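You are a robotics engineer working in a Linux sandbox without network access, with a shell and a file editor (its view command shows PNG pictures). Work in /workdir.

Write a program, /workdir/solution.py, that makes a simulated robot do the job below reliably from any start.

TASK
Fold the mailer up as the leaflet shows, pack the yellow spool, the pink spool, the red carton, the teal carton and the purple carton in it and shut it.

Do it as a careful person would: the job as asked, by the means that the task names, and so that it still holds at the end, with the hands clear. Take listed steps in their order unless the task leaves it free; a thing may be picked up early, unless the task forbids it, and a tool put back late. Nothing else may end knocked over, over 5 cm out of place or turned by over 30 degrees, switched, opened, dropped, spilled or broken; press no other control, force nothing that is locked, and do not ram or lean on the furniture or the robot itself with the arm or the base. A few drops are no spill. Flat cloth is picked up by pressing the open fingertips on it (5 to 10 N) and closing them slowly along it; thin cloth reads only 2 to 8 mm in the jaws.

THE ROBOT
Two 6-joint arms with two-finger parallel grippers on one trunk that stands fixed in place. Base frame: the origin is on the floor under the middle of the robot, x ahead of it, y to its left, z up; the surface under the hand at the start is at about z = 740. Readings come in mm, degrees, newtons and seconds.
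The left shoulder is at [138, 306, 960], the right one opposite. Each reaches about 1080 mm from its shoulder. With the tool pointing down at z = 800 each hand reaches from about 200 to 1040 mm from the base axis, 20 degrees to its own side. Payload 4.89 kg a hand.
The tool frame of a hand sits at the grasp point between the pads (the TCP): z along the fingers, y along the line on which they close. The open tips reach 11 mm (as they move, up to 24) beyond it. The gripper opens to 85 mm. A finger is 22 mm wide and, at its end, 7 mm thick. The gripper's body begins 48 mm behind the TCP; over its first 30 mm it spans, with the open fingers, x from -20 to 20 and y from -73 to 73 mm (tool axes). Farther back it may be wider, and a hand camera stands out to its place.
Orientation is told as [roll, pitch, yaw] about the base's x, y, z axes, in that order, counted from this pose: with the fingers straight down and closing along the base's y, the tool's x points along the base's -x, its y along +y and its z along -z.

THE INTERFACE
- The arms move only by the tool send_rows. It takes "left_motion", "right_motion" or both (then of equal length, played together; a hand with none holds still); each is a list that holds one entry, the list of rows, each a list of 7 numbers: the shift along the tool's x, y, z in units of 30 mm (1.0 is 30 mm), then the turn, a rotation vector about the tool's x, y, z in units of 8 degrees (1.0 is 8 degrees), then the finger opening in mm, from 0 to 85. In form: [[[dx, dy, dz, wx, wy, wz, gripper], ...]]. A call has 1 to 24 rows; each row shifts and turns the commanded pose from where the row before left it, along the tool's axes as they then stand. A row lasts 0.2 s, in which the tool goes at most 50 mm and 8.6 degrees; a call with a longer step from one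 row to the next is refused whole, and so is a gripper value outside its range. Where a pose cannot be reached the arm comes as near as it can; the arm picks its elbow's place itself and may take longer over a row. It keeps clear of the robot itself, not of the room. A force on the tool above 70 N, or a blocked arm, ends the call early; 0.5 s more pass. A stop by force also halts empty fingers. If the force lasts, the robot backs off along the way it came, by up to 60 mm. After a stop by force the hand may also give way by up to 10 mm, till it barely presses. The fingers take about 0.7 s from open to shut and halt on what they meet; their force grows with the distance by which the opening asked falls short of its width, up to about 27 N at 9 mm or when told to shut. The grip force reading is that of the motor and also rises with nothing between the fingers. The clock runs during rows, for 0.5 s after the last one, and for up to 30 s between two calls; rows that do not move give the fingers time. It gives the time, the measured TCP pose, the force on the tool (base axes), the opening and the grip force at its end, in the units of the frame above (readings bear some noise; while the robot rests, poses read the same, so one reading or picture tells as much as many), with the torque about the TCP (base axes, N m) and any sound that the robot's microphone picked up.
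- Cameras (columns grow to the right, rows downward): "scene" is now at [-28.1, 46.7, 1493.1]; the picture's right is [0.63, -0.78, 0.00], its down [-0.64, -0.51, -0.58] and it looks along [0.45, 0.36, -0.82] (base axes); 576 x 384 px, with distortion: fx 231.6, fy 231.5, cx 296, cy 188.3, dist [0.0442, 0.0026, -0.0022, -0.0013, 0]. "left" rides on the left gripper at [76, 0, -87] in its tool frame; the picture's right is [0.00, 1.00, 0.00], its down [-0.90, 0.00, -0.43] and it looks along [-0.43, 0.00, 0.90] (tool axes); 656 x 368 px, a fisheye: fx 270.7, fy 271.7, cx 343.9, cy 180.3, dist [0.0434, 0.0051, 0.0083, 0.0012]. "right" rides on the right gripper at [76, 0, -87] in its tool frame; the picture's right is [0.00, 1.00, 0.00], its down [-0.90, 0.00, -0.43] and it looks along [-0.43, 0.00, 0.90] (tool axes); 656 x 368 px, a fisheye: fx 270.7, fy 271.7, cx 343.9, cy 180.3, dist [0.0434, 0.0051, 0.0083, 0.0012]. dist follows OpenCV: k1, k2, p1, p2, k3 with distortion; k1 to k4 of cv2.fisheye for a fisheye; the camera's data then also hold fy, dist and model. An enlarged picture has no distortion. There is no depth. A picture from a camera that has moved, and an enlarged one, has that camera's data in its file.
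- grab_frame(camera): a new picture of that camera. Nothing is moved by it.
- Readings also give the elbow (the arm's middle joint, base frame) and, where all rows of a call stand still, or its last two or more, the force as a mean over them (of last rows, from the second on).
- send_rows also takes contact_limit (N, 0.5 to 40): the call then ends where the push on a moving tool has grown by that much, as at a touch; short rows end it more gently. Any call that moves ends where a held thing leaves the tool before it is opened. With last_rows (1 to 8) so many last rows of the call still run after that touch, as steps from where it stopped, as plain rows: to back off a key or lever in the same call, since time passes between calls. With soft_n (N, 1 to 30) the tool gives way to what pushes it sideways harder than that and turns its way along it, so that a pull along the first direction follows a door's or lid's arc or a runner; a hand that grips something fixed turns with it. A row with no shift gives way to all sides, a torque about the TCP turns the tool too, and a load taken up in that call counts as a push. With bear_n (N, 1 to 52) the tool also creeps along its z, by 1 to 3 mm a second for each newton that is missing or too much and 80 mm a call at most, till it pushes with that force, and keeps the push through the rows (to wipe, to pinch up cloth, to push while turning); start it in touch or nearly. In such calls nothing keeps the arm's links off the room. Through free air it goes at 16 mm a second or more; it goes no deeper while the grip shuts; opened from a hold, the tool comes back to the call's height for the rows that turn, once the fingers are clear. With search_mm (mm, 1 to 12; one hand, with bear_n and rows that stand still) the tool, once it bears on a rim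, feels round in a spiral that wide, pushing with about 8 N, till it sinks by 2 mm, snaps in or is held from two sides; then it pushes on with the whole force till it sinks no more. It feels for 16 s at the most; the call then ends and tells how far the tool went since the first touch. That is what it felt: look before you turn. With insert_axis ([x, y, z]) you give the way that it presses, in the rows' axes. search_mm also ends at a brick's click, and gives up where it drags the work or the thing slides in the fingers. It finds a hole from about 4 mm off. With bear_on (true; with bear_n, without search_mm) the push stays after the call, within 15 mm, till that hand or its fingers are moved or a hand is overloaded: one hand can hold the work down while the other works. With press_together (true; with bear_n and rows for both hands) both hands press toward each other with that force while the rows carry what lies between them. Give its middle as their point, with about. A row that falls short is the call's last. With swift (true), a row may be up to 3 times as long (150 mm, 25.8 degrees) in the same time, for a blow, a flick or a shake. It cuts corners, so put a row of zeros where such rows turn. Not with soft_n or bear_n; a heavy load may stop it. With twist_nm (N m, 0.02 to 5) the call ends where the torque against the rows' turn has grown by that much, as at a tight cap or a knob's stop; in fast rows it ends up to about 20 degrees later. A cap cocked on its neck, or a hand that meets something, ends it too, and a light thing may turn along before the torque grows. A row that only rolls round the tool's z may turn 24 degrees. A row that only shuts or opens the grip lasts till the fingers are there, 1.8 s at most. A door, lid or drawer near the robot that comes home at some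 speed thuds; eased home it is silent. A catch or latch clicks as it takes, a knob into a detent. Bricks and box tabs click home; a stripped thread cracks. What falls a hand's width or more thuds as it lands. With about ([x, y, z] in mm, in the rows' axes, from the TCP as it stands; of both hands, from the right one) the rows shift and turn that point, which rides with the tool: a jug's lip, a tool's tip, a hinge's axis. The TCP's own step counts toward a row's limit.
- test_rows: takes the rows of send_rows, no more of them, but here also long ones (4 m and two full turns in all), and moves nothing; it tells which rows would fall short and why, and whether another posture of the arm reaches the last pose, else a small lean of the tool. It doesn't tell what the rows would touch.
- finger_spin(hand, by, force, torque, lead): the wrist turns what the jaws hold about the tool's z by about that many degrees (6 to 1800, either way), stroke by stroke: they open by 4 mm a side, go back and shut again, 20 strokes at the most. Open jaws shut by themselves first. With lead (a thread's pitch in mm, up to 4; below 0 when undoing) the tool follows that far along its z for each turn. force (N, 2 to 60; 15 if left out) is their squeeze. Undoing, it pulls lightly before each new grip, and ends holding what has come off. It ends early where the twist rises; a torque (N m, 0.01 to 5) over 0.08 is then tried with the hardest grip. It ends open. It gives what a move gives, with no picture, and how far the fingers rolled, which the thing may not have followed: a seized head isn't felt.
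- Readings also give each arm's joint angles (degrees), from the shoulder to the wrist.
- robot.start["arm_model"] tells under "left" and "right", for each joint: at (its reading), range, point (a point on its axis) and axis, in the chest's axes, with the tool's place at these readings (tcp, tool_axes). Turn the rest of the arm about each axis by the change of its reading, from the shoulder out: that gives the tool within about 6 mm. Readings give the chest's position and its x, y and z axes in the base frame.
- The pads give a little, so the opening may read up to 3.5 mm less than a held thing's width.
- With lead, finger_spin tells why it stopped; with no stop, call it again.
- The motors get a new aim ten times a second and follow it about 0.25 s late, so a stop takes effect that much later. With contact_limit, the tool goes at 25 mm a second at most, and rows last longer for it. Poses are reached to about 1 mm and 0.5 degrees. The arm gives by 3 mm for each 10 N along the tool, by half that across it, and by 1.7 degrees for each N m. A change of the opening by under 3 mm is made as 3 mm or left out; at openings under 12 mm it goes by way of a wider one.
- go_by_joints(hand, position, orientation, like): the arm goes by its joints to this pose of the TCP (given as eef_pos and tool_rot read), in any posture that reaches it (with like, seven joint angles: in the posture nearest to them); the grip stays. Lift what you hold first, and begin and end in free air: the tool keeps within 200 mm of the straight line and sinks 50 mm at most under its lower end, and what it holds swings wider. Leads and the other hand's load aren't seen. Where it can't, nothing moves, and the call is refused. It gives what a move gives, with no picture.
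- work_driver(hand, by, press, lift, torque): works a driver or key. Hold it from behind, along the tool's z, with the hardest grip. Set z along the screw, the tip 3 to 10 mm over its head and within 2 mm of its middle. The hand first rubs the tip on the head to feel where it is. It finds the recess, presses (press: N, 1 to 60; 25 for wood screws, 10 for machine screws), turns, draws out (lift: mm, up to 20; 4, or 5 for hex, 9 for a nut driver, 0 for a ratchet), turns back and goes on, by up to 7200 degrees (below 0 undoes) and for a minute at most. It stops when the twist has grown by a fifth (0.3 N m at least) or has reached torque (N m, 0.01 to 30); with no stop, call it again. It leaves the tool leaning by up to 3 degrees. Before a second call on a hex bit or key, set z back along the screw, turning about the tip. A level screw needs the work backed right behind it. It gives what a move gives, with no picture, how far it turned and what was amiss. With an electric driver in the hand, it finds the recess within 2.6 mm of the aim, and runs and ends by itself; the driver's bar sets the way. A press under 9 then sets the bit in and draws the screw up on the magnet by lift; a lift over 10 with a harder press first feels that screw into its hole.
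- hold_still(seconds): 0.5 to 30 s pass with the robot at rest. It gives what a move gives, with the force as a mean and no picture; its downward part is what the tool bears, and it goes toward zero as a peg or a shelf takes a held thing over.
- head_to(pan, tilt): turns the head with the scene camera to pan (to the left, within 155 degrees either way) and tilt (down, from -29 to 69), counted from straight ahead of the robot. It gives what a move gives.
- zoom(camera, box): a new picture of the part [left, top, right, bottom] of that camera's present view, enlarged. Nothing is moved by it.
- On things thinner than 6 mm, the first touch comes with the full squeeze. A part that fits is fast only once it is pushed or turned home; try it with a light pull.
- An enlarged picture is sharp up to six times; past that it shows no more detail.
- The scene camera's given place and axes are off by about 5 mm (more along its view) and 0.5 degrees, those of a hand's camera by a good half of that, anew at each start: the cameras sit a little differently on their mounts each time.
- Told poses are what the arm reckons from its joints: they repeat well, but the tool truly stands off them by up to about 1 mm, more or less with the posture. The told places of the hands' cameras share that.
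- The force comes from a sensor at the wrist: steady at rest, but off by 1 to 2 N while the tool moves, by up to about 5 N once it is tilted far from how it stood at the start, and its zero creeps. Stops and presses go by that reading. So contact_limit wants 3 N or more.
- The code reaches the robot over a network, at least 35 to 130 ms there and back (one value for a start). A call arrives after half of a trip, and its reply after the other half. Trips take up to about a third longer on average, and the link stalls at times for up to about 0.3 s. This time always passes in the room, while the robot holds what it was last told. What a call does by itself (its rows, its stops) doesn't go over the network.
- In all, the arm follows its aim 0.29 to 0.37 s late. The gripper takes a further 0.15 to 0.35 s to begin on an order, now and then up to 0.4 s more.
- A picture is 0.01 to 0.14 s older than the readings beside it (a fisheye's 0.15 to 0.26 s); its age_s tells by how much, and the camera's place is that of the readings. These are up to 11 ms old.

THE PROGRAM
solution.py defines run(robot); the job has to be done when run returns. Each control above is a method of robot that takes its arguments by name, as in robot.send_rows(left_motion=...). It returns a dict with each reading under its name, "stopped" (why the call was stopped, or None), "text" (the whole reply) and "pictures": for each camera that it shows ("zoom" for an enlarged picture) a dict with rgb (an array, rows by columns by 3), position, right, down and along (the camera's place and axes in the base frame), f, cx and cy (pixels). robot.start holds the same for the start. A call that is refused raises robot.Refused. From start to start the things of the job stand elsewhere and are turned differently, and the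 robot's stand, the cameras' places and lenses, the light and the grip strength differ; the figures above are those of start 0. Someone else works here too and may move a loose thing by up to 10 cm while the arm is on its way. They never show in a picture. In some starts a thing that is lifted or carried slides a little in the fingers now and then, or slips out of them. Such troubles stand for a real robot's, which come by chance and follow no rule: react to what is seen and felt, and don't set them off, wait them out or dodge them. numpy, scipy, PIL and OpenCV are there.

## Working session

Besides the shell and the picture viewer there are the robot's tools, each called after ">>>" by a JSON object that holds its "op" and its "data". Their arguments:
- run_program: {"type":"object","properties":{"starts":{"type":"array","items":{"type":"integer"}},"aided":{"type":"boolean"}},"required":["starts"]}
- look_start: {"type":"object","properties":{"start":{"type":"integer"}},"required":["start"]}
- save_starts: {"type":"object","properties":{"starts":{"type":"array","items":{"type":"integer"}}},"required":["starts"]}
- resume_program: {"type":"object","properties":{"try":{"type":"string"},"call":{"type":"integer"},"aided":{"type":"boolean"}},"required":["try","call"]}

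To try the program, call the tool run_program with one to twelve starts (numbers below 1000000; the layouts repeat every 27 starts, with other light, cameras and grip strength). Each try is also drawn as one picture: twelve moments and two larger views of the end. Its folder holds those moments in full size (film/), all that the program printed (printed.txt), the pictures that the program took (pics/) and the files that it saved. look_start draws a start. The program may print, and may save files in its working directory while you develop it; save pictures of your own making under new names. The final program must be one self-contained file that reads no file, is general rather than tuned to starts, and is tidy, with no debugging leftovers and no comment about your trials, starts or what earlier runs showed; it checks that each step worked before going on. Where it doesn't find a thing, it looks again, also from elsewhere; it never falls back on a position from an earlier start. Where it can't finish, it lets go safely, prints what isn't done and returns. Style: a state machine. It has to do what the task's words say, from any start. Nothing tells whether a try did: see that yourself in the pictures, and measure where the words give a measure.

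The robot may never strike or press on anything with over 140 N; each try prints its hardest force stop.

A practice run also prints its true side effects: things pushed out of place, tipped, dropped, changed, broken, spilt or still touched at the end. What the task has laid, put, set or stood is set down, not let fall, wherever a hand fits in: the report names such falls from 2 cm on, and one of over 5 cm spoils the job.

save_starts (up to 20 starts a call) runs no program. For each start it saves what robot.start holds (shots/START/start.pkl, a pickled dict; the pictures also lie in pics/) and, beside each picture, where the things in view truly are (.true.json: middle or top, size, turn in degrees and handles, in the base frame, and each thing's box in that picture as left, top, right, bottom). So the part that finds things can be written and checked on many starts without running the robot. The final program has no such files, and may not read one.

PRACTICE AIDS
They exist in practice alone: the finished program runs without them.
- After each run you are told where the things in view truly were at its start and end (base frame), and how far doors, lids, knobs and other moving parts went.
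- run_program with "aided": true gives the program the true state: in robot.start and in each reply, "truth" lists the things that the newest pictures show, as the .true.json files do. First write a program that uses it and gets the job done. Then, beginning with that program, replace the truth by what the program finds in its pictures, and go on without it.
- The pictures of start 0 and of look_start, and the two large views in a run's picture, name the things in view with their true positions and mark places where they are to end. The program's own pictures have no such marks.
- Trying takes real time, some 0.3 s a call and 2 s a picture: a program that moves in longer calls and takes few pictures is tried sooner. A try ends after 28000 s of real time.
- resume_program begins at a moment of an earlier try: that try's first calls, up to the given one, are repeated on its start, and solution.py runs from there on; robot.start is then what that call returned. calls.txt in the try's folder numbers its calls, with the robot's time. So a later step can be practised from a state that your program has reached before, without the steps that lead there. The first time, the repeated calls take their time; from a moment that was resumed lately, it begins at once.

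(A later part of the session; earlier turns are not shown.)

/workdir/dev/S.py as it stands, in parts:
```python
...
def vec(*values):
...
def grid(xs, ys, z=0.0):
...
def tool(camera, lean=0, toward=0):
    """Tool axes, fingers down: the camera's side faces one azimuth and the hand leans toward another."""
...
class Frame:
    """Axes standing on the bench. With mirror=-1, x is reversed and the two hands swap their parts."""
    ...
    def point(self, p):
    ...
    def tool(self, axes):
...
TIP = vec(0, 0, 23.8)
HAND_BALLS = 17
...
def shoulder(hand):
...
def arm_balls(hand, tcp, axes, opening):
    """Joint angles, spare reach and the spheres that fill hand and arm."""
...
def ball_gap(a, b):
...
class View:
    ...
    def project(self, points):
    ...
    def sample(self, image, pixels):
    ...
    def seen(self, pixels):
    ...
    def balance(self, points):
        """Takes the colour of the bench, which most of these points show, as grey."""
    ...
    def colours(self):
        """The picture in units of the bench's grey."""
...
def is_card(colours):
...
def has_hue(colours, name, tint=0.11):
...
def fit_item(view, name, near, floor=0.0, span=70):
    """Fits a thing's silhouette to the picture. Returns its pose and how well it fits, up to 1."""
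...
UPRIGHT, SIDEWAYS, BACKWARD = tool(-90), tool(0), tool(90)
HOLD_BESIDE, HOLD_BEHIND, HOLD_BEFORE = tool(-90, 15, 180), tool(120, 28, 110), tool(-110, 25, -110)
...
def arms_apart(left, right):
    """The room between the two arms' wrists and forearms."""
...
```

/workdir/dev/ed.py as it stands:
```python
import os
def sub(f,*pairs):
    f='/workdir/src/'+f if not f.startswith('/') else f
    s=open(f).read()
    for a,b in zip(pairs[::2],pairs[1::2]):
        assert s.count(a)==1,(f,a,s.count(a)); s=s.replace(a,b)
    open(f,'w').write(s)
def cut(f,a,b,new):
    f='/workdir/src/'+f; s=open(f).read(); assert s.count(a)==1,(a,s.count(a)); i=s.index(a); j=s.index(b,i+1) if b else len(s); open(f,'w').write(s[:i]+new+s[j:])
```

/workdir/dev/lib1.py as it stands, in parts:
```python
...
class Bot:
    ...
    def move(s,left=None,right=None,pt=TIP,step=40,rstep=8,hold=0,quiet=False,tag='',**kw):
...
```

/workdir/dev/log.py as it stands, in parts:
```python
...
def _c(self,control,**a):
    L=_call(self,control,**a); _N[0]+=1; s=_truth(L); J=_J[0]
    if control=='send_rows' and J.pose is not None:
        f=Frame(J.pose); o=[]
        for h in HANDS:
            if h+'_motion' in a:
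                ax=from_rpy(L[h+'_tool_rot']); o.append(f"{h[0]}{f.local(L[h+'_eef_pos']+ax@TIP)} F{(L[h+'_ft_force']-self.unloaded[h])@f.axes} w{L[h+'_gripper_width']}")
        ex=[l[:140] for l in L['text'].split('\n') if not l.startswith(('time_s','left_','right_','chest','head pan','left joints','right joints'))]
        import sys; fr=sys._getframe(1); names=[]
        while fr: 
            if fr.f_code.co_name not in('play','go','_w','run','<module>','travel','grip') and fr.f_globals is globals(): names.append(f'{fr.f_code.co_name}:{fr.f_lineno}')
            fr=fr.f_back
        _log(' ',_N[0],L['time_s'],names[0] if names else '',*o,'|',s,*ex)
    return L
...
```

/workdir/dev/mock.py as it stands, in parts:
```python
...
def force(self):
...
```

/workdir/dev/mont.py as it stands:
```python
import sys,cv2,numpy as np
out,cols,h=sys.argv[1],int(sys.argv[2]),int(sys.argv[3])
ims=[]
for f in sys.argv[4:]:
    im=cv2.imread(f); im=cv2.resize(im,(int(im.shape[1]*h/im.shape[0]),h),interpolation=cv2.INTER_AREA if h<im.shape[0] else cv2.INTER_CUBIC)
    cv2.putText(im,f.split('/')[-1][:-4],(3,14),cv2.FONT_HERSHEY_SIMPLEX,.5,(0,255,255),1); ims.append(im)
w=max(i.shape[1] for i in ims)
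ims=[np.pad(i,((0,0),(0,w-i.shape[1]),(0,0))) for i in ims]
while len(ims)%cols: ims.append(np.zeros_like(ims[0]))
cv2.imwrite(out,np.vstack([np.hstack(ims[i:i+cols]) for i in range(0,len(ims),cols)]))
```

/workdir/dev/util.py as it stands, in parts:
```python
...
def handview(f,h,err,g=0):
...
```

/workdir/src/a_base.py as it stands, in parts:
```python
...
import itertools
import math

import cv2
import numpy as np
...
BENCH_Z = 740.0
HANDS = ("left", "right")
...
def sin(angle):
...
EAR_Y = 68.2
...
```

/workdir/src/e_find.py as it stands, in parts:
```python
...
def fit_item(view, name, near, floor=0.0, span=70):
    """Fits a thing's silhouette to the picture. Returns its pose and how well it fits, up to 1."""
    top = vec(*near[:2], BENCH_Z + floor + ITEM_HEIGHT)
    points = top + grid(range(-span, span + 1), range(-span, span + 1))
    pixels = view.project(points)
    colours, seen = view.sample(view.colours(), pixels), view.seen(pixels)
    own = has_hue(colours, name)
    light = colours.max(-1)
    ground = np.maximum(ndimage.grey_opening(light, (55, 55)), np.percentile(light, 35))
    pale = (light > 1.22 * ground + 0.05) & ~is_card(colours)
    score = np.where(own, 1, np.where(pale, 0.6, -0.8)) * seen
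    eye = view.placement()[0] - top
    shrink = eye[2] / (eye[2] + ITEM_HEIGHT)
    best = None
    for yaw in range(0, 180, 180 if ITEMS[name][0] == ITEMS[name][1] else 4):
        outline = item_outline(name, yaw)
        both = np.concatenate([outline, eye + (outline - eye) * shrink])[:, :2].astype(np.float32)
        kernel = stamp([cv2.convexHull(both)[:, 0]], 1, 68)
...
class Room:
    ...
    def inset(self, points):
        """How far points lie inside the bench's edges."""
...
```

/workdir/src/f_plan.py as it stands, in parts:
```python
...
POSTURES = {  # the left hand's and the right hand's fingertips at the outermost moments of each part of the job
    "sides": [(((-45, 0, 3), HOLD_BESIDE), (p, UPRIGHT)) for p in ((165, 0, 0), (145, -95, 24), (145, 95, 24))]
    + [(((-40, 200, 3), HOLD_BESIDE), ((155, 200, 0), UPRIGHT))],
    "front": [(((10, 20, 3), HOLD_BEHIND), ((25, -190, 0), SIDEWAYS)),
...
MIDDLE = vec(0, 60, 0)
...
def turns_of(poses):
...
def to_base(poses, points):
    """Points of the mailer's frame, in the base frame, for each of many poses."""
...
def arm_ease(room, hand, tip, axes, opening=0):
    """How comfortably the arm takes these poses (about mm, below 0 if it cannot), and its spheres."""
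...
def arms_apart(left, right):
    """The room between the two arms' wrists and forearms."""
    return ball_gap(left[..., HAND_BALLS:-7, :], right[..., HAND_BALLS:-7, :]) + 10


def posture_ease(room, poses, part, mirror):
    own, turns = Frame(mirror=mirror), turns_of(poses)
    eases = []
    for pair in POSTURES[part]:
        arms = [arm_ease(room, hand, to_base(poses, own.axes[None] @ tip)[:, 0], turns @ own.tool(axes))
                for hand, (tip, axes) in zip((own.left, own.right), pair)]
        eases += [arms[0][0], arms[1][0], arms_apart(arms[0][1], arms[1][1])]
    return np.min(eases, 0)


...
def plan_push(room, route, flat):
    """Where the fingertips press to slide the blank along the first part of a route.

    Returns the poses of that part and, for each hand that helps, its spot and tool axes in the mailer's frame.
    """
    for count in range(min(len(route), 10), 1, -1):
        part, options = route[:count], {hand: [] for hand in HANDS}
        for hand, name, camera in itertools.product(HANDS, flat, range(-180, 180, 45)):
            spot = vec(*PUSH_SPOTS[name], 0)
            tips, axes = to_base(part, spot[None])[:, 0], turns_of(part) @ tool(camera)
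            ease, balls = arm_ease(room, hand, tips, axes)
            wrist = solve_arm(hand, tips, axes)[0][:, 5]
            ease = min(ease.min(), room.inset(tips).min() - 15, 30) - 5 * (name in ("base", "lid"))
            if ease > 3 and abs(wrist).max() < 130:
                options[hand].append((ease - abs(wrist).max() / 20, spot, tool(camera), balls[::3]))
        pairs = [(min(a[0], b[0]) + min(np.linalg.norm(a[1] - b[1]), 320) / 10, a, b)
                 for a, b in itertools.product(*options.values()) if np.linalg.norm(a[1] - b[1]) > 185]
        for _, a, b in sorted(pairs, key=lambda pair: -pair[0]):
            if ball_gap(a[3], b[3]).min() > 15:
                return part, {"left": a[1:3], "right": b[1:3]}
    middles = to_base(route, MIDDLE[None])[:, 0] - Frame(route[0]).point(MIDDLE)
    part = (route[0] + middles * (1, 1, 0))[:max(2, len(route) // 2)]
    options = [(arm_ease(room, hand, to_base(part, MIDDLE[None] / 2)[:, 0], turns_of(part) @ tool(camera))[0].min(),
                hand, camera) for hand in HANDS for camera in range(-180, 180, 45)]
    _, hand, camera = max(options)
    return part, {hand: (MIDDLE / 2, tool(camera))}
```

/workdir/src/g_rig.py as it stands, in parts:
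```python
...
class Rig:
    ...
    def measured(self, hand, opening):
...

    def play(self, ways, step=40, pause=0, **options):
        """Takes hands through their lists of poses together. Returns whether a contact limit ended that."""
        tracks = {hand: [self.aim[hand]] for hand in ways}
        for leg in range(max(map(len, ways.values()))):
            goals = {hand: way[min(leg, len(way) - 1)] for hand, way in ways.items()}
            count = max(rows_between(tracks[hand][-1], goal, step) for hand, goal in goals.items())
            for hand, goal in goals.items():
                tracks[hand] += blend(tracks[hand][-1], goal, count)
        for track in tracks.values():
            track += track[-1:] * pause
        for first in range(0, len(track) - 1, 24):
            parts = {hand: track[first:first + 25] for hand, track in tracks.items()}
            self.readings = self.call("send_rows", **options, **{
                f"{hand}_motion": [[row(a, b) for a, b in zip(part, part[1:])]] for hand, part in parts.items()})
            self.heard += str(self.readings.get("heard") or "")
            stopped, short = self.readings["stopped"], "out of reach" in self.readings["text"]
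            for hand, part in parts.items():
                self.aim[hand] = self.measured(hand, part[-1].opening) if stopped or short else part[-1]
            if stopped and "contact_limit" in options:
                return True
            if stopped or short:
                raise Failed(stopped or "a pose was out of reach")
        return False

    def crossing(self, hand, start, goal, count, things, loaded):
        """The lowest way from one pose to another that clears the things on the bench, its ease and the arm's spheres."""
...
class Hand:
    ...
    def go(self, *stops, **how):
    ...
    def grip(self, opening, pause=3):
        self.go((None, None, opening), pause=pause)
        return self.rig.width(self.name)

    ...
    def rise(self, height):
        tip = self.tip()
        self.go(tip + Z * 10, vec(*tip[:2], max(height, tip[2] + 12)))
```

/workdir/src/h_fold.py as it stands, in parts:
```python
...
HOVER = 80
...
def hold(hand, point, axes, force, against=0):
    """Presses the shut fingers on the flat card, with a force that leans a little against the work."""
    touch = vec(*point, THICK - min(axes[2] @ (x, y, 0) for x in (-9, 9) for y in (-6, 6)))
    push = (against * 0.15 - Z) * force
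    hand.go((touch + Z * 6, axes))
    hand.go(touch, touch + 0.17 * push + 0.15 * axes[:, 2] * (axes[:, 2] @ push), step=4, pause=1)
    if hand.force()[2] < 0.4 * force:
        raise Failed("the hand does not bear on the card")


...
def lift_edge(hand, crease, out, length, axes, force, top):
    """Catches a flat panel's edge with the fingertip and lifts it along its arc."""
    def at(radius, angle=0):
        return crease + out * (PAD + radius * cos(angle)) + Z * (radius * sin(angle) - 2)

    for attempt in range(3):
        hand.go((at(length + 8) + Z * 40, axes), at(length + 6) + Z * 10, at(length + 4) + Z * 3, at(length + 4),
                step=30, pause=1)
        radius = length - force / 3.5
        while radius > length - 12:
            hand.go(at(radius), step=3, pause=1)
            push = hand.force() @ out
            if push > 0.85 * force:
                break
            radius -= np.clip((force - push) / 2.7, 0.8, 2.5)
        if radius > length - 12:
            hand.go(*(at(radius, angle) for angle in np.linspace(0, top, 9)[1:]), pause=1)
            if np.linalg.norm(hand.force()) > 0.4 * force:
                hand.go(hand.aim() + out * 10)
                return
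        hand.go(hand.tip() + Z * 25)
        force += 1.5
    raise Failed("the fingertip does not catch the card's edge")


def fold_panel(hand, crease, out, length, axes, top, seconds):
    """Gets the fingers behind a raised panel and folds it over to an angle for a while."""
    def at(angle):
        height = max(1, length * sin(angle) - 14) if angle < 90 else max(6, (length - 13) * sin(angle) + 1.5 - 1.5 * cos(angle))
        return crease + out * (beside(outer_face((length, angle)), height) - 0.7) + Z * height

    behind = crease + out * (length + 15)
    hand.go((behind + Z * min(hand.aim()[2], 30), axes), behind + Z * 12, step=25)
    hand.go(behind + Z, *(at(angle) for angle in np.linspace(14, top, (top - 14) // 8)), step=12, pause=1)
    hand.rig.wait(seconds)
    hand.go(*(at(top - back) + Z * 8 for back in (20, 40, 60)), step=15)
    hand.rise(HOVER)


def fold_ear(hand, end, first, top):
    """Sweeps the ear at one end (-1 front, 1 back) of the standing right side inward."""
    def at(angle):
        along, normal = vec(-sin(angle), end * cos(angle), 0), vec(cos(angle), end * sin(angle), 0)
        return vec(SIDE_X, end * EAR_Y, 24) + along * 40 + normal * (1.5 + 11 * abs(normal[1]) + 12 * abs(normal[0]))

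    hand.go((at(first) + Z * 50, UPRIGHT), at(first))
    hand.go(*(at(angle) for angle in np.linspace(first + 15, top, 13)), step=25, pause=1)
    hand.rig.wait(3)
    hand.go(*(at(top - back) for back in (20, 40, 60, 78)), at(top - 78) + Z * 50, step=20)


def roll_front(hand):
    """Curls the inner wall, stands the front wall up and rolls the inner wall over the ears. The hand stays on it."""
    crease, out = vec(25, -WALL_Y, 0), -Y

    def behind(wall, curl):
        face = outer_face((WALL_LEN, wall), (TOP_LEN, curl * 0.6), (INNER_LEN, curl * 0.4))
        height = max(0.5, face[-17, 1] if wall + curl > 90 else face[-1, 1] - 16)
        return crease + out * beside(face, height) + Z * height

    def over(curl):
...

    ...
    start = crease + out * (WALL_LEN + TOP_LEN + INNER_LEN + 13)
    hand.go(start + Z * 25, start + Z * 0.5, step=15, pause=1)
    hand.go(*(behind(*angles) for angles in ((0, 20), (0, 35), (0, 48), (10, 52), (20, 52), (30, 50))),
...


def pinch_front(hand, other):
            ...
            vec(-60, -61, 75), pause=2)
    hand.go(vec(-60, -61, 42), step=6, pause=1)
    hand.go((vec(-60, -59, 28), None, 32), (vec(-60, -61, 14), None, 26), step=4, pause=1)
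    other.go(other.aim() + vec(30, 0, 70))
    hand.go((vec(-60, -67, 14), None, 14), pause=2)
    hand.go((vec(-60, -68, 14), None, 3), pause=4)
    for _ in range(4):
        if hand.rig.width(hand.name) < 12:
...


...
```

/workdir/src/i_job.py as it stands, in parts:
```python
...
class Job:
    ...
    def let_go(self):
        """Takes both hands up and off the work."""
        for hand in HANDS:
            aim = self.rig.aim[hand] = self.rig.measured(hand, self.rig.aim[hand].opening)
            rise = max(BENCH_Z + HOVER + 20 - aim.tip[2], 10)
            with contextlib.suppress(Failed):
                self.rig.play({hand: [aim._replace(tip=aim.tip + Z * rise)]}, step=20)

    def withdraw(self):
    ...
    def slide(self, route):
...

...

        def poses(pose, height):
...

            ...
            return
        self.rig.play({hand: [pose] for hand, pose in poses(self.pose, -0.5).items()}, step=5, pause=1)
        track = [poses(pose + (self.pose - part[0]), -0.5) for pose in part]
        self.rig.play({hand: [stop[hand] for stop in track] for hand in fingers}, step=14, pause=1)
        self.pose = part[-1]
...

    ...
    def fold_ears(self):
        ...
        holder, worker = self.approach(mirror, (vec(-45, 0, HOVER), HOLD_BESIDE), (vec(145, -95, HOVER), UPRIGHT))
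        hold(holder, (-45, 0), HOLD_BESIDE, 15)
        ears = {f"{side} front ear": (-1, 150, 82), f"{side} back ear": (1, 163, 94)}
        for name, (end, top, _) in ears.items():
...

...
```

```bash
cd /workdir; grep -n -A16 "^def ear" dev/prim*.py | cut -c1-220; grep -n -i "ear" runs/03[4-7]_start*/printed.txt | cut -c1-150 | head -0; grep -n "be=1[0-9][0-9]" runs/0[34]*/printed.txt | cut -c1-200 | head; cat dev/util.py | head -40; ls runs/047_start1/pics | sed -n '20,45p' | tr '\n' ' '
```

```text
dev/prim.py:36:def ear(b,h,sx,sy,top=145,t=3,r=40,z=20):
dev/prim.py-37-    e=V(104*sx,68.2*sy,z)
dev/prim.py-38-    def P(a):
dev/prim.py-39-        d=V(-sx*sin(a),sy*cos(a),0); n=V(sx*cos(a),sy*sin(a),0); R=b.ori(h)
dev/prim.py-40-        return e+d*r+n*(1.5+11*abs(n@R[:,0])+12*abs(n@R[:,1]))
dev/prim.py-41-    b.path(h,[(P(-25)+Z*55,),(P(-25),)]+[(P(a),) for a in np.linspace(-10,top,13)],step=25,hold=1,tag=f'ear{sx},{sy}'); b.state()
dev/prim.py-42-    wait(b,t); b.path(h,[(P(top-15)+Z*10,),(P(top-35)+Z*30,),(P(top-35)+Z*55,)],quiet=True,step=20); b.state('released')
--
dev/prim2.py:16:def ear(b,h,sx,sy,top=150,t=3,r=40,z=24,a0=-62):
dev/prim2.py-17-    e=V(101.5*sx,68.2*sy,z)
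dev/prim2.py-18-    def P(a):
dev/prim2.py-19-        d=V(-sx*sin(a),sy*cos(a),0); n=V(sx*cos(a),sy*sin(a),0); R=b.ori(h)
dev/prim2.py-20-        return e+d*r+n*(1.5+11*abs(n@R[:,0])+12*abs(n@R[:,1]))
dev/prim2.py-21-    b.path(h,[(P(a0)+Z*50,),(P(a0),)]+[(P(a),) for a in np.linspace(a0+15,top,13)],step=25,hold=1,tag=f'ear{sx},{sy}'); b.state()
dev/prim2.py-22-    wait(b,t); b.path(h,[(P(a),) for a in(top-20,top-40,top-60,top-78)]+[(P(top-78)+Z*50,)],quiet=True,step=20); b.state('released')
runs/032_start14/printed.txt:27:   >>  mailer [1.2 2.9 8. ] yaw -1.0 tilt 5 fw=89 iw=85 ls=90 lid=96 lf=91 rbe=153 rfe=90 rlw=113 wt=94
runs/032_start14/printed.txt:30:   >>  mailer [1.2 2.9 7. ] yaw -1.0 tilt 4 fw=89 iw=85 ls=90 lid=111 lf=91 rbe=167 rlw=107 rs=90 wt=94
runs/032_start14/printed.txt:33:   >>  mailer [1.1 1.9 6. ] yaw -1.0 tilt 4 fw=89 iw=85 ls=90 lid=117 lf=91 rbe=172 rlw=104 rs=90 wt=94
runs/032_start14/printed.txt:36:   >>  mailer [ 1.9 -1.1  3. ] yaw -1.0 tilt 1 fw=89 iw=85 lid=118 lf=91 rbe=172 rfe=90 rlw=107 rs=90 wt=94
runs/032_start14/printed.txt:39:   >>  mailer [ 1.9 -1.1  1. ] yaw -1.0 tilt 0 fw=89 iw=85 lid=120 lf=91 rbe=172 rfe=90 rlw=112 rs=90 wt=94
runs/035_start14/printed.txt:4:   >>  mailer [0. 0. 1.] yaw 0.0 tilt 0 bw=0 fw=89 iw=85 lbe=82 ls=90 rbe=166 rlw=92 rs=90 wt=94
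runs/035_start14/printed.txt:8:   >>  mailer [0. 0. 1.] yaw 0.0 tilt 0 bw=0 fw=89 iw=85 lbe=167 llw=93 ls=90 rbe=97 rs=90 wt=94
runs/041_start14/printed.txt:13:   >>  mailer [0. 0. 1.] yaw 0.0 tilt 0 bw=0 fw=89 iw=85 lbe=82 lfe=90 ls=90 rbe=161 rs=90 wt=94
runs/041_start14/printed.txt:17:   >>  mailer [0. 0. 2.] yaw 0.0 tilt 0 fw=89 iw=85 lbe=163 lfe=90 ls=90 rbe=94 rfe=90 rs=90 wt=94
import json,pickle,numpy as np,cv2
def loadpic(f):
    c=json.load(open(f[:-4]+'.json')); c['rgb']=cv2.imread(f)[:,:,::-1].copy(); return c
FAR={f'{h}_{k}':v for h,s in(('left',1),('right',-1)) for k,v in(('eef_pos',[0,s*1000,900]),('tool_rot',[0,0,0]),('gripper_width',0))}
def handview(f,h,err,g=0):
    import S
    c=loadpic(f); A=np.array([c['right'],c['down'],c['along']])
    k=np.array([[0,1,0],[-.9027,0,-.4304],[-.4304,0,.9027]]); R=A.T@k
    u,_,vt=np.linalg.svd(R); R=u@vt
    rd=dict(FAR); rd[h+'_eef_pos']=np.array(c['position'])-R@[76,0,-87]; rd[h+'_tool_rot']=S.Rotation.from_matrix(R@np.diag([-1,1,-1.])).as_euler('xyz',degrees=True); rd[h+'_gripper_width']=g
    return S.View(c,h,R,rd,err)
def startviews(k):
    import S
    s=pickle.load(open(f'/workdir/shots/{k}/start.pkl','rb')); err={c:np.zeros(6) for c in('scene','left','right')}
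    sc=s['pictures']['scene']; out={'scene':S.View(sc,'scene',np.array([sc[a] for a in('right','down','along')]).T,s,err)}
    for h in S.HANDS: out[h]=S.View(s['pictures'][h],h,S.from_rpy(s[h+'_tool_rot']),s,err)
    return out,s
def survey(k):
    import S,os
    from lay import layout
    f=f'/workdir/dev/cache/{k}.pkl'
    if os.path.exists(f): return pickle.load(open(f,'rb'))
    vs,s=startviews(k); v=vs['scene']; T=layout(k); m=T['mailer']; p=S.vec(*m['centre'][:2],m['yaw'])
    v.balance(S.MAP); p0=S.search_mailer(v,{},(600,0),range(-180,180,5))[0]; v.errors['scene'][:3]=v.mount.T@[*(p-p0)[:2],0]
    for w in vs.values(): w.balance(S.Frame(p).point(S.grid(range(-260,260,10),range(-170,330,10))))
    room=S.Room(*S.find_bench(v,p)); items={n:S.vec(*T[n]['centre'][:2],T[n]['yaw']) for n in S.ITEMS}
    room.learn(list(vs.values()),S.outlines(p,{})+[S.footprint(*i) for i in items.items()])
    room.learn([],[S.vec(*q[:2],0)+np.array([S.heading(a)*130 for a in range(0,360,20)]) for q in items.values() if q[0]<600])
    os.makedirs('/workdir/dev/cache',exist_ok=True); pickle.dump((room,p,items),open(f,'wb')); return room,p,items
017_right.png 020_right.json 020_right.png 022_zoom.json 022_zoom.png 023_scene.json 023_scene.png 024_left.json 024_left.png 025_right.json 025_right.png 028_left.json 028_left.png 029_zoom.json 029_zoom.png 030_left.json 030_left.png 034_right.json 034_right.png 037_right.json 037_right.png 049_zoom.json 049_zoom.png 050_right.json 050_right.png 053_right.json 
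```

```bash
cd /workdir/dev; cat > t9.py <<'E'
from S import *
np.set_printoptions(suppress=True,precision=0,linewidth=200)
f=Frame((545,303,-135.2),-1)
for z in (3,60,80,92,100):
    a=arm_balls('left',f.point((63,85.8,74.8))-f.tool(UPRIGHT)@TIP,f.tool(UPRIGHT),0)[2]
    b=arm_balls('right',f.point((-44.4,-.9,z))-f.tool(HOLD_BESIDE)@TIP,f.tool(HOLD_BESIDE),0)[2]
    d=np.linalg.norm(a[:,None,:3]-b[None,:,:3],axis=-1)-a[:,None,3]-b[None,:,3]
    i=np.unravel_index(d.argmin(),d.shape); print(z,d.min().round(),i,arms_apart(a,b).round())
E
python3 t9.py; grep -h "out of reach" ../runs/047_start0/log.txt | cut -c1-90,170-330
```

```text
3 27.0 (np.int64(21), np.int64(18)) 37.0
60 10.0 (np.int64(21), np.int64(17)) 20.0
80 7.0 (np.int64(21), np.int64(17)) 17.0
92 5.0 (np.int64(21), np.int64(13)) 17.0
100 2.0 (np.int64(21), np.int64(13)) 18.0
  155 244.7 rise:1082 r[44.4 -0.9 92.5] F[-0.4  0.1 -0.4] w0.0 | lbe=88 ls=81 rbe=-15 rfe= 4: the arm would meet the other arm; short by 7.0 mm and 0.0 degrees)
!! FAILED fold_ears a pose was out of reach
  186 285.1 rise:1082 r[44.1 -0.2 90.1] F[ 0.6  0.1 -0.3] w0.0 | lbe=91 ls=79 rbe=-15 rfe= 4: the arm would meet the other arm; short by 10.0 mm and 0.0 degrees)
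!! FAILED fold_ears a pose was out of reach
  217 325.3 rise:1082 r[43. -2. 87.] F[0.4 0.8 0. ] w0.0 | lbe=91 ls=78 rbe=-15 rfe=-15 rse arm would meet the other arm; short by 12.0 mm and 0.0 degrees)
!! FAILED fold_ears a pose was out of reach
```

```bash
cd /workdir; p=runs/047_start1/pics; python3 dev/mont.py dev/m.png 2 368 $p/034_right.png $p/037_right.png $p/053_right.png $p/056_right.png && echo ok; ls $p | grep "png" | sed -n '22,32p' | tr '\n' ' '
```

```text
050_right.png 053_right.png 055_right.png 057_scene.png 058_left.png 059_right.png 061_right.png 064_right.png 066_scene.png 067_left.png 068_right.png [ WARN:0@0.050] global loadsave.cpp:275 findDecoder imread_('runs/047_start1/pics/056_right.png'): can't open/read file: check file path/integrity
Traceback (most recent call last):
  File "/workdir/dev/mont.py", line 5, in <module>
    im=cv2.imread(f); im=cv2.resize(im,(int(im.shape[1]*h/im.shape[0]),h),interpolation=cv2.INTER_AREA if h<im.shape[0] else cv2.INTER_CUBIC)
                                            ^^^^^^^^
AttributeError: 'NoneType' object has no attribute 'shape'
```

View /workdir/dev/m.png

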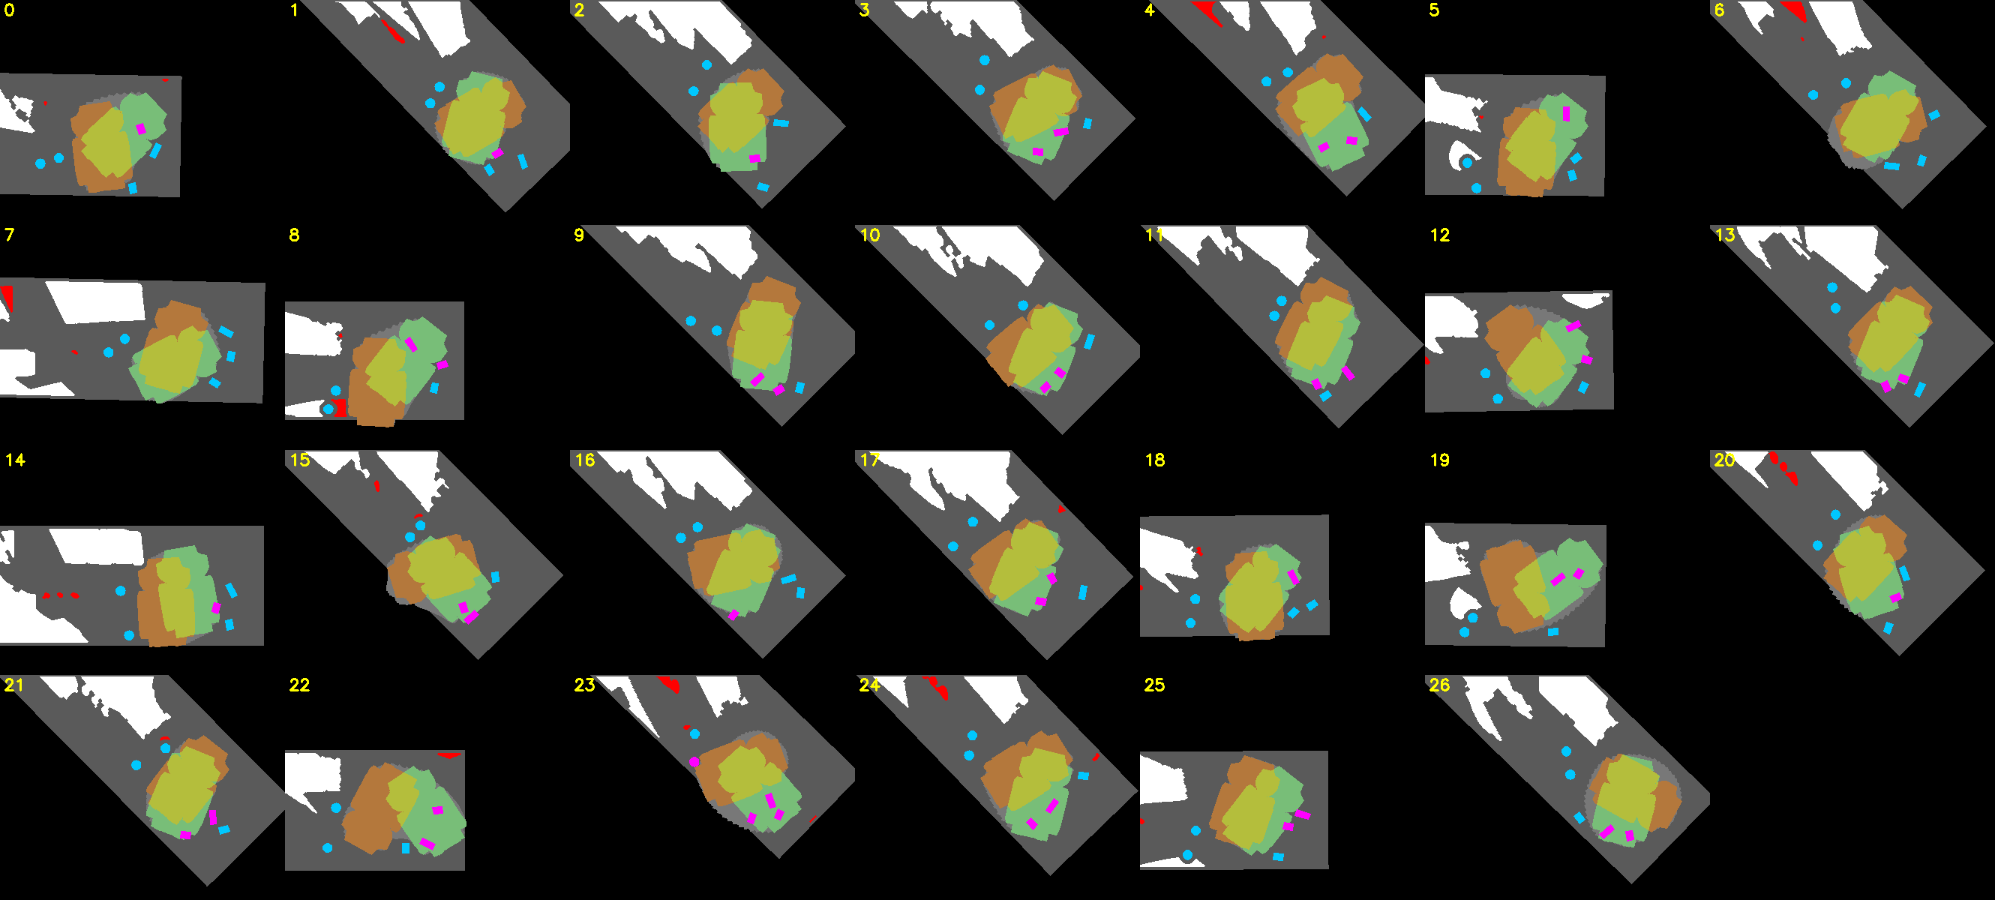

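```bash
cd /workdir; p=runs/047_start1/pics; rm dev/m.png; python3 dev/mont.py dev/m.png 2 368 $p/034_right.png $p/037_right.png $p/050_right.png $p/053_right.png && echo ok
```

```text
ok
```

View /workdir/dev/m.png

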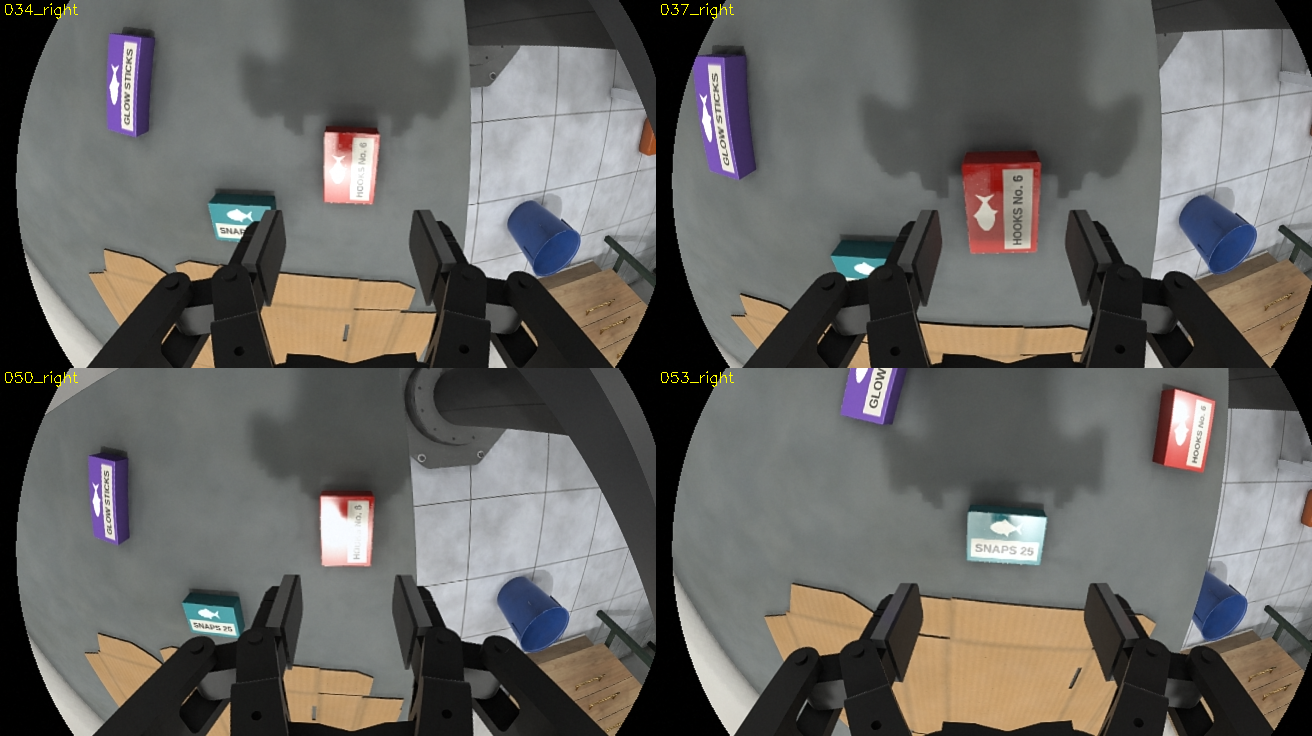

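```bash
cd /workdir/dev; cat > t9.py <<'E'
from S import *
from util import *
np.set_printoptions(suppress=True,precision=2,linewidth=200)
err={'right':vec(-5.3,-.1,4.7,.2,0,0)}
ims=[]
for f,n,p,g in(('034','red carton',(392,-172,34),58),('037','red carton',(392,-172,34),58),('053','teal carton',(480,-215,124),75),('055','teal carton',(480,-215,124),75)):
    v=handview(f'../runs/047_start1/pics/{f}_right.png','right',err,g); v.balance(vec(*p[:2],740)+grid(range(-200,200,10),range(-200,200,10)))
    print(f,fit_item(v,n,p),v.white)
    pts=vec(*p[:2],757)+grid(range(-70,71),range(-70,71)); px=v.project(pts); c=v.sample(v.colours(),px); own=has_hue(c,n); light=c.max(-1)
    ground=np.maximum(ndimage.grey_opening(light,(55,55)),np.percentile(light,35)); pale=(light>1.22*ground+.05)&~is_card(c)
    ims.append(np.vstack([np.clip(c*110,0,255)[...,::-1],np.stack([own*255,pale*255,~v.seen(px)*255],-1)]).astype(np.uint8))
cv2.imwrite('m.png',cv2.resize(np.hstack(ims),None,fx=2,fy=2))
E
python3 t9.py
```

```text
034 (array([ 392., -171.,   32.]), np.float64(0.7399547696113586)) [119.48 123.76 121.55]
037 (array([ 392., -170.,   36.]), np.float64(0.7318639909898913)) [114.94 118.94 116.71]
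053 (array([ 479., -212.,  124.]), np.float64(0.6083241105079651)) [118.36 122.73 120.66]
055 (array([ 481., -212.,  120.]), np.float64(0.3510433885515953)) [123.   127.58 125.22]
```

View /workdir/dev/m.png

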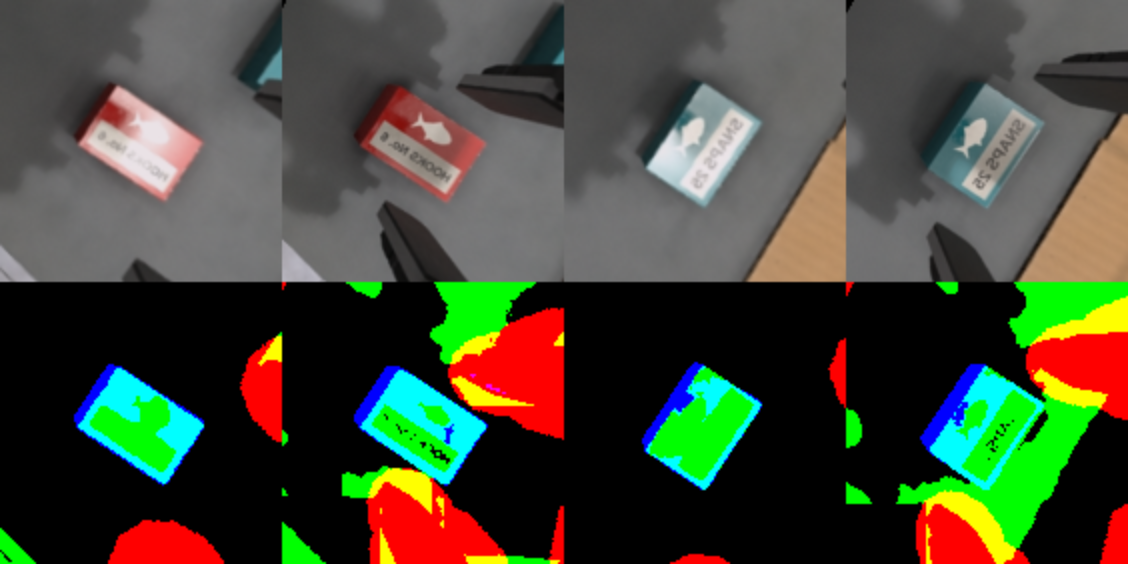

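```bash
cd /workdir/dev; cat > p1.py <<'E'
from ed import *
sub('a_base.py','import math\n','import math\nimport re\n')
sub('e_find.py','''    ground = np.maximum(ndimage.grey_opening(light, (55, 55)), np.percentile(light, 35))
''','''    ground = np.maximum(ndimage.grey_opening(light, (55, 55)), np.percentile(np.where(seen, light, 1), 55))
''')
sub('g_rig.py','''    def play(self, ways, step=40, pause=0, **options):
        """Takes hands through their lists of poses together. Returns whether a contact limit ended that."""
''','''    def play(self, ways, step=40, pause=0, insist=0, **options):
        """Takes hands through their lists of poses together, going on after up to `insist` stops.

        Returns whether a contact limit ended the move.
        """
''','''                return True
            if stopped or short:
''','''                return True
            if stopped and insist:
                done = first + max(int(re.search(r"row (\\d+)|$", stopped)[1] or 0) - 2, 0)
                return self.play({hand: track[done + 1:] for hand, track in tracks.items()}, step, insist=insist - 1)
            if stopped or short:
''','''        self.go(tip + Z * 10, vec(*tip[:2], max(height, tip[2] + 12)))
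''','''        self.go(tip + Z * 10, vec(*tip[:2], max(height, tip[2] + 12)), insist=1)
''')
sub('f_plan.py','''    """The room between the two arms' wrists and forearms."""
    return ball_gap(left[..., HAND_BALLS:-7, :], right[..., HAND_BALLS:-7, :]) + 10
''','''    """The room between each arm's wrist and forearm and the other arm."""
    return np.minimum(ball_gap(left[..., HAND_BALLS:-7, :], right[..., :-7, :]),
                      ball_gap(left[..., :-7, :], right[..., HAND_BALLS:-7, :])) - 2


def rubbing_ease(hand, tips):
    """Near its shoulder an arm is too stiff to slide its fingertips over the bench smoothly."""
    return (np.linalg.norm((tips - shoulder(hand))[..., :2], axis=-1) - 390) / 5
''','''        arms = [arm_ease(room, hand, to_base(poses, own.axes[None] @ tip)[:, 0], turns @ own.tool(axes))
                for hand, (tip, axes) in zip((own.left, own.right), pair)]
        eases += [arms[0][0], arms[1][0], arms_apart(arms[0][1], arms[1][1])]
''','''        arms = []
        for hand, (tip, axes) in zip((own.left, own.right), pair):
            tips = to_base(poses, own.axes[None] @ tip)[:, 0]
            ease, balls = arm_ease(room, hand, tips, turns @ own.tool(axes))
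            eases.append(ease if tip[2] else np.minimum(ease, rubbing_ease(hand, tips)))
            arms.append(balls)
        eases.append(arms_apart(*arms))
''','''for p in ((165, 0, 0), (145, -95, 24), (145, 95, 24))]
''','''
              for p in ((160, 0, 0), (145, -95, 13), (145, 95, 13), (63, -95, 65), (63, 85, 65))]
''','UPRIGHT)) \n','UPRIGHT))\n',
'''            ease = min(ease.min(), room.inset(tips).min() - 15, 30) - 5 * (name in ("base", "lid"))
''','''            ease = min(ease.min(), rubbing_ease(hand, tips).min() + 3, room.inset(tips).min() - 15, 30)
            ease -= 5 * (name in ("base", "lid"))
''','''    options = [(arm_ease(room, hand, to_base(part, MIDDLE[None] / 2)[:, 0], turns_of(part) @ tool(camera))[0].min(),
                hand, camera) for hand in HANDS for camera in range(-180, 180, 45)]
''','''    tips = to_base(part, MIDDLE[None] / 2)[:, 0]
    options = [(np.minimum(arm_ease(room, hand, tips, turns_of(part) @ tool(camera))[0], rubbing_ease(hand, tips)).min(),
                hand, camera) for hand in HANDS for camera in range(-180, 180, 45)]
''')
sub('h_fold.py','''    hand.go((touch + Z * 6, axes))
    hand.go(touch, touch + 0.17 * push + 0.15 * axes[:, 2] * (axes[:, 2] @ push), step=4, pause=1)
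    if hand.force()[2] < 0.4 * force:
''','''    hand.go((touch + Z * 5, axes))
    hand.go(touch, touch + 0.17 * push + 0.15 * axes[:, 2] * (axes[:, 2] @ push), step=2, pause=1, insist=1)
    if hand.force()[2] < 0.25 * force:
''','''        hand.go((at(length + 8) + Z * 40, axes), at(length + 6) + Z * 10, at(length + 4) + Z * 3, at(length + 4),
                step=30, pause=1)
''','''        hand.go((at(length + 8) + Z * 40, axes), at(length + 5) + Z * 12,
                *(at(length + 4) + Z * rise for rise in (6, 4, 3, 2, 1, 0)), step=30, pause=1, insist=1)
''','''            hand.go(at(radius), step=3, pause=1)
''','''            hand.go(at(radius), step=2, pause=1, insist=3)
''','''np.linspace(0, top, 9)[1:]), pause=1)''','''np.linspace(0, top, 9)[1:]), pause=1, insist=1)''',
'height = max(1, length * sin(angle) - 14) if','height = max(2.5, length * sin(angle) - 14) if',
'hand.go(behind + Z, *(at(angle)','hand.go(behind + Z * 2.5, *(at(angle)',
'end * EAR_Y, 24)','end * EAR_Y, 13)','at(first) + Z * 50, UPRIGHT','at(first) + Z * 55, UPRIGHT',
'at(top - 78) + Z * 50, step=20)','at(top - 78) + Z * 52, at(top - 78) + (50, 0, 60), step=22)',
'height = max(0.5, face[-17, 1]','height = max(2, face[-17, 1]','start + Z * 0.5, step=15','start + Z * 2, step=15',
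'''    hand.go(vec(-60, -61, 42), step=6, pause=1)
    hand.go((vec(-60, -59, 28), None, 32), (vec(-60, -61, 14), None, 26), step=4, pause=1)
    other.go(other.aim() + vec(30, 0, 70))
    hand.go((vec(-60, -67, 14), None, 14), pause=2)
    hand.go((vec(-60, -68, 14), None, 3), pause=4)
''','''    hand.go(vec(-60, -61, 42), step=6, pause=1, insist=2)
    hand.go((vec(-60, -59, 28), None, 32), (vec(-60, -61, 14), None, 26), step=4, pause=1, insist=2)
    other.go(other.aim() + vec(30, 0, 70), insist=2)
    hand.go((vec(-60, -67, 14), None, 14), pause=2, insist=2)
    hand.go((vec(-60, -68, 14), None, 3), pause=4, insist=2)
''')
sub('g_rig.py','''        self.go((None, None, opening), pause=pause)
''','''        self.go((None, None, opening), pause=pause, insist=2)
''')
sub('i_job.py','HOLD_BESIDE, 15)','HOLD_BESIDE, 22)','(1, 163, 94)','(1, 170, 94)',
'''for hand in fingers}, step=14, pause=1)''','''for hand in fingers}, step=14, pause=1, insist=3)''',
'''poses(self.pose, -0.5).items()}, step=5, pause=1)''','''poses(self.pose, -0.5).items()}, step=2.5, pause=1, insist=1)''',
'''        """Takes both hands up and off the work."""
        for hand in HANDS:
            aim = self.rig.aim[hand] = self.rig.measured(hand, self.rig.aim[hand].opening)
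            rise = max(BENCH_Z + HOVER + 20 - aim.tip[2], 10)
            with contextlib.suppress(Failed):
                self.rig.play({hand: [aim._replace(tip=aim.tip + Z * rise)]}, step=20)
''','''        """Opens a hand that holds something and takes both hands up and off the work."""
        for hand in HANDS:
            width = self.rig.width(hand)
            aim = self.rig.aim[hand] = self.rig.measured(hand, min(width + 22, 85) if width > 1 else 0)
            rise = max(BENCH_Z + HOVER + 20 - aim.tip[2], 10)
            with contextlib.suppress(Failed):
                self.rig.play({hand: [aim] * 6 + [aim._replace(tip=aim.tip + Z * rise)]}, step=20, insist=2)
''')
sub('/workdir/dev/log.py',"'left joints','right joints'","'left joints','right joints','stops so far'","l[:140]","l[:70]+l[70:][-70:]*('reach' in l)")
E
python3 p1.py; cd ..; dev/build; cd dev; sed -i 's/np.percentile(light,35)/np.percentile(np.where(v.seen(px),light,1),55)/' t9.py; python3 t9.py; cat t7.py | head -30; cat mock.py | tail -25
```

```text
1822 solution.py
12:31:36
034 (array([ 392., -171.,   32.]), np.float64(0.7399547696113586)) [119.48 123.76 121.55]
037 (array([ 392., -170.,   36.]), np.float64(0.6627487540245056)) [114.94 118.94 116.71]
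053 (array([ 479., -212.,  124.]), np.float64(0.6060212850570679)) [118.36 122.73 120.66]
055 (array([ 479., -213.,  124.]), np.float64(0.566322922706604)) [123.   127.58 125.22]
from S import *
from util import *
np.set_printoptions(suppress=True,precision=1,linewidth=200)
ims=[]
for run in('045_start7','045_start41'):
    T=json.load(open(f'../runs/{run}/truth.json'))
    for f,n in zip(('025_left','027_left','030_right','032_right','034_right'),ITEMS):
        import glob
        fs=sorted(glob.glob(f'../runs/{run}/pics/*_left.png')+glob.glob(f'../runs/{run}/pics/*_right.png'))[-5:]
        f=fs[list(ITEMS).index(n)]; h=f[:-4].split('_')[-1]
        v=handview(f,h,{c:np.zeros(6) for c in HANDS},70); c=vec(*T[n]['centre'])
        v.balance(vec(c[0],c[1],740)+grid(range(-120,121,8),range(-120,121,8)))
        p,q=fit_item(v,n,c+(8,-5,0)); print(n,p-[*c[:2],T[n]['yaw']%180],round(q,2))
        im=v.rgb.astype(np.uint8).copy(); im[v.clear==0]//=2
        cv2.polylines(im,[np.round(v.project(vec(*p[:2],757)+item_outline(n,p[2]))).astype(np.int32)],True,(0,255,0),1)
        u=v.project(c[None])[0].astype(int); ims.append(cv2.resize(im[max(0,u[1]-75):u[1]+75,u[0]-100:u[0]+100,::-1],(300,225)))
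cv2.imwrite('m.png',np.vstack([np.hstack(ims[:5]),np.hstack(ims[5:])]))
                q,sp,B[h]=arm_balls(h,p,R,g)
                if sp<4: s.note('reach',sp)
                if joint_room(q)<2: s.note('joint',joint_room(q))
                if h in s.q and abs(q-s.q[h]).max()>60: s.note('jump',0)
                s.q[h]=q
                c=s.job.rig.room.clearance(B[h])
                if c<-2: s.note('room',c)
            g=ball_gap(B['left'][:-7],B['right'][:-7])
            if g<-12: s.note('gap',g)
        L=dict(s.L); c=callers()
        for h in HANDS:
            p,R,g=s.P[h]; L[h+'_eef_pos']=list(p); L[h+'_tool_rot']=list(Rotation.from_matrix(R@np.diag([-1,1,-1.])).as_euler('xyz',degrees=True)); L[h+'_gripper_width']=10 if 'pinch_front' in c else g+3
        L.update(stopped=None,text='',heard='click'); s.L=L; return L
    def hold_still(s,seconds): s.t+=seconds; return s.L
def force(self):
    f=sys._getframe(1); n=f.f_code.co_name
    return f.f_locals['out']*15 if n=='lift_edge' else Z*(5 if n=='close_lid' else 20)
Hand.force=force
Job.locate=lambda s:[None]; Rig.look=lambda s,c:None; S.likeliest=lambda v,p,sh:sh[0]; S.fit_mailer=lambda v,p,a,**k:(p,a,1)
S.fit_item=lambda v,n,near,floor=0:(vec(*near[:2],near[2]%180),1)
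def sv(s):
    s.rig.room,s.pose,s.items=survey(s.k); s.rig.find_parking(s.pose); s.calibrate(); s.places=work_places(s.rig.room); return State.ARRANGE
Job.survey=sv
for k in map(int,sys.argv[1:]) if sys.argv[1:] else range(27):
    m=Mock(k); t=time.process_time(); j=m.job=Job(m); j.k=k; j.run(); print(k,'sim',round(m.t),'calls',m.n,'cpu',round(time.process_time()-t),'loops',j.slides,j.pose,m.notes,flush=True)
```

```bash
cd /workdir/dev; (python3 mock.py $(seq 0 13) > o1 2>&1 &) ; python3 mock.py $(seq 14 26) > o2 2>&1; sleep 20; cat o1 o2 | cut -c1-220
```

```text
0 sim 522 calls 223 cpu 9 loops 3 [ 501.  337. -104.] {}
1 sim 526 calls 232 cpu 10 loops 4 [ 593. -129. -104.] {}
2 sim 532 calls 233 cpu 9 loops 3 [547.   8. -88.] {}
3 sim 554 calls 246 cpu 11 loops 4 [ 589.  -83. -104.] {}
4 sim 547 calls 239 cpu 13 loops 5 [ 581. -119.  -64.] {}
5 sim 501 calls 212 cpu 8 loops 2 [465. 395. -96.] {'reach:fold_panel<raise_panel<crease_wing': -8, 'joint:fold_panel<raise_panel<crease_wing': -2, 'reach:raise_panel<crease_wing': 3, 'reach:travel<travel<approach': 3}
6 sim 520 calls 225 cpu 15 loops 4 [ 559.  -37. -104.] {}
7 sim 491 calls 208 cpu 9 loops 2 [ 526.   -5. -136.] {}
8 sim 574 calls 250 cpu 8 loops 6 [ 487.  177. -104.] {'joint:close_lid<shut_lid': 0}
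9 sim 538 calls 233 cpu 10 loops 4 [ 582. -146. -104.] {}
10 sim 525 calls 231 cpu 12 loops 4 [ 580.  -80. -112.] {}
11 sim 520 calls 231 cpu 10 loops 4 [ 616.  -36. -112.] {}
12 sim 554 calls 243 cpu 12 loops 5 [543. 151. -72.] {}
13 sim 551 calls 244 cpu 10 loops 4 [ 604.  -55. -112.] {}
14 sim 513 calls 221 cpu 8 loops 3 [484. -86. -80.] {}
15 sim 546 calls 237 cpu 11 loops 5 [593.  36. -56.] {}
16 sim 521 calls 225 cpu 9 loops 4 [599.  66. -80.] {}
17 sim 529 calls 231 cpu 9 loops 4 [ 563.  -18. -112.] {}
18 sim 548 calls 237 cpu 9 loops 4 [ 517.  208. -112.] {'reach:travel<travel<approach': 1, 'reach:hold_corner<close_lid<shut_lid': 1, 'joint:close_lid<shut_lid': 1}
19 sim 601 calls 257 cpu 10 loops 7 [497. 214. 248.] {'joint:close_lid<shut_lid': -3}
20 sim 508 calls 220 cpu 9 loops 3 [593.  63. -78.] {}
21 sim 523 calls 232 cpu 8 loops 3 [ 614.  -39. -112.] {}
22 sim 594 calls 259 cpu 11 loops 8 [ 503.  194. -112.] {'gap:slide<arrange': -12, 'gap:travel<travel<slide': -12, 'joint:close_lid<shut_lid': -1}
23 sim 621 calls 273 cpu 10 loops 7 [ 647. -128.  -48.] {}
24 sim 563 calls 247 cpu 13 loops 4 [ 626.  -22. -112.] {}
25 sim 555 calls 243 cpu 10 loops 5 [ 497.  174. -112.] {'joint:close_lid<shut_lid': 0}
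26 sim 560 calls 244 cpu 11 loops 6 [ 566. -114.  256.] {}
```

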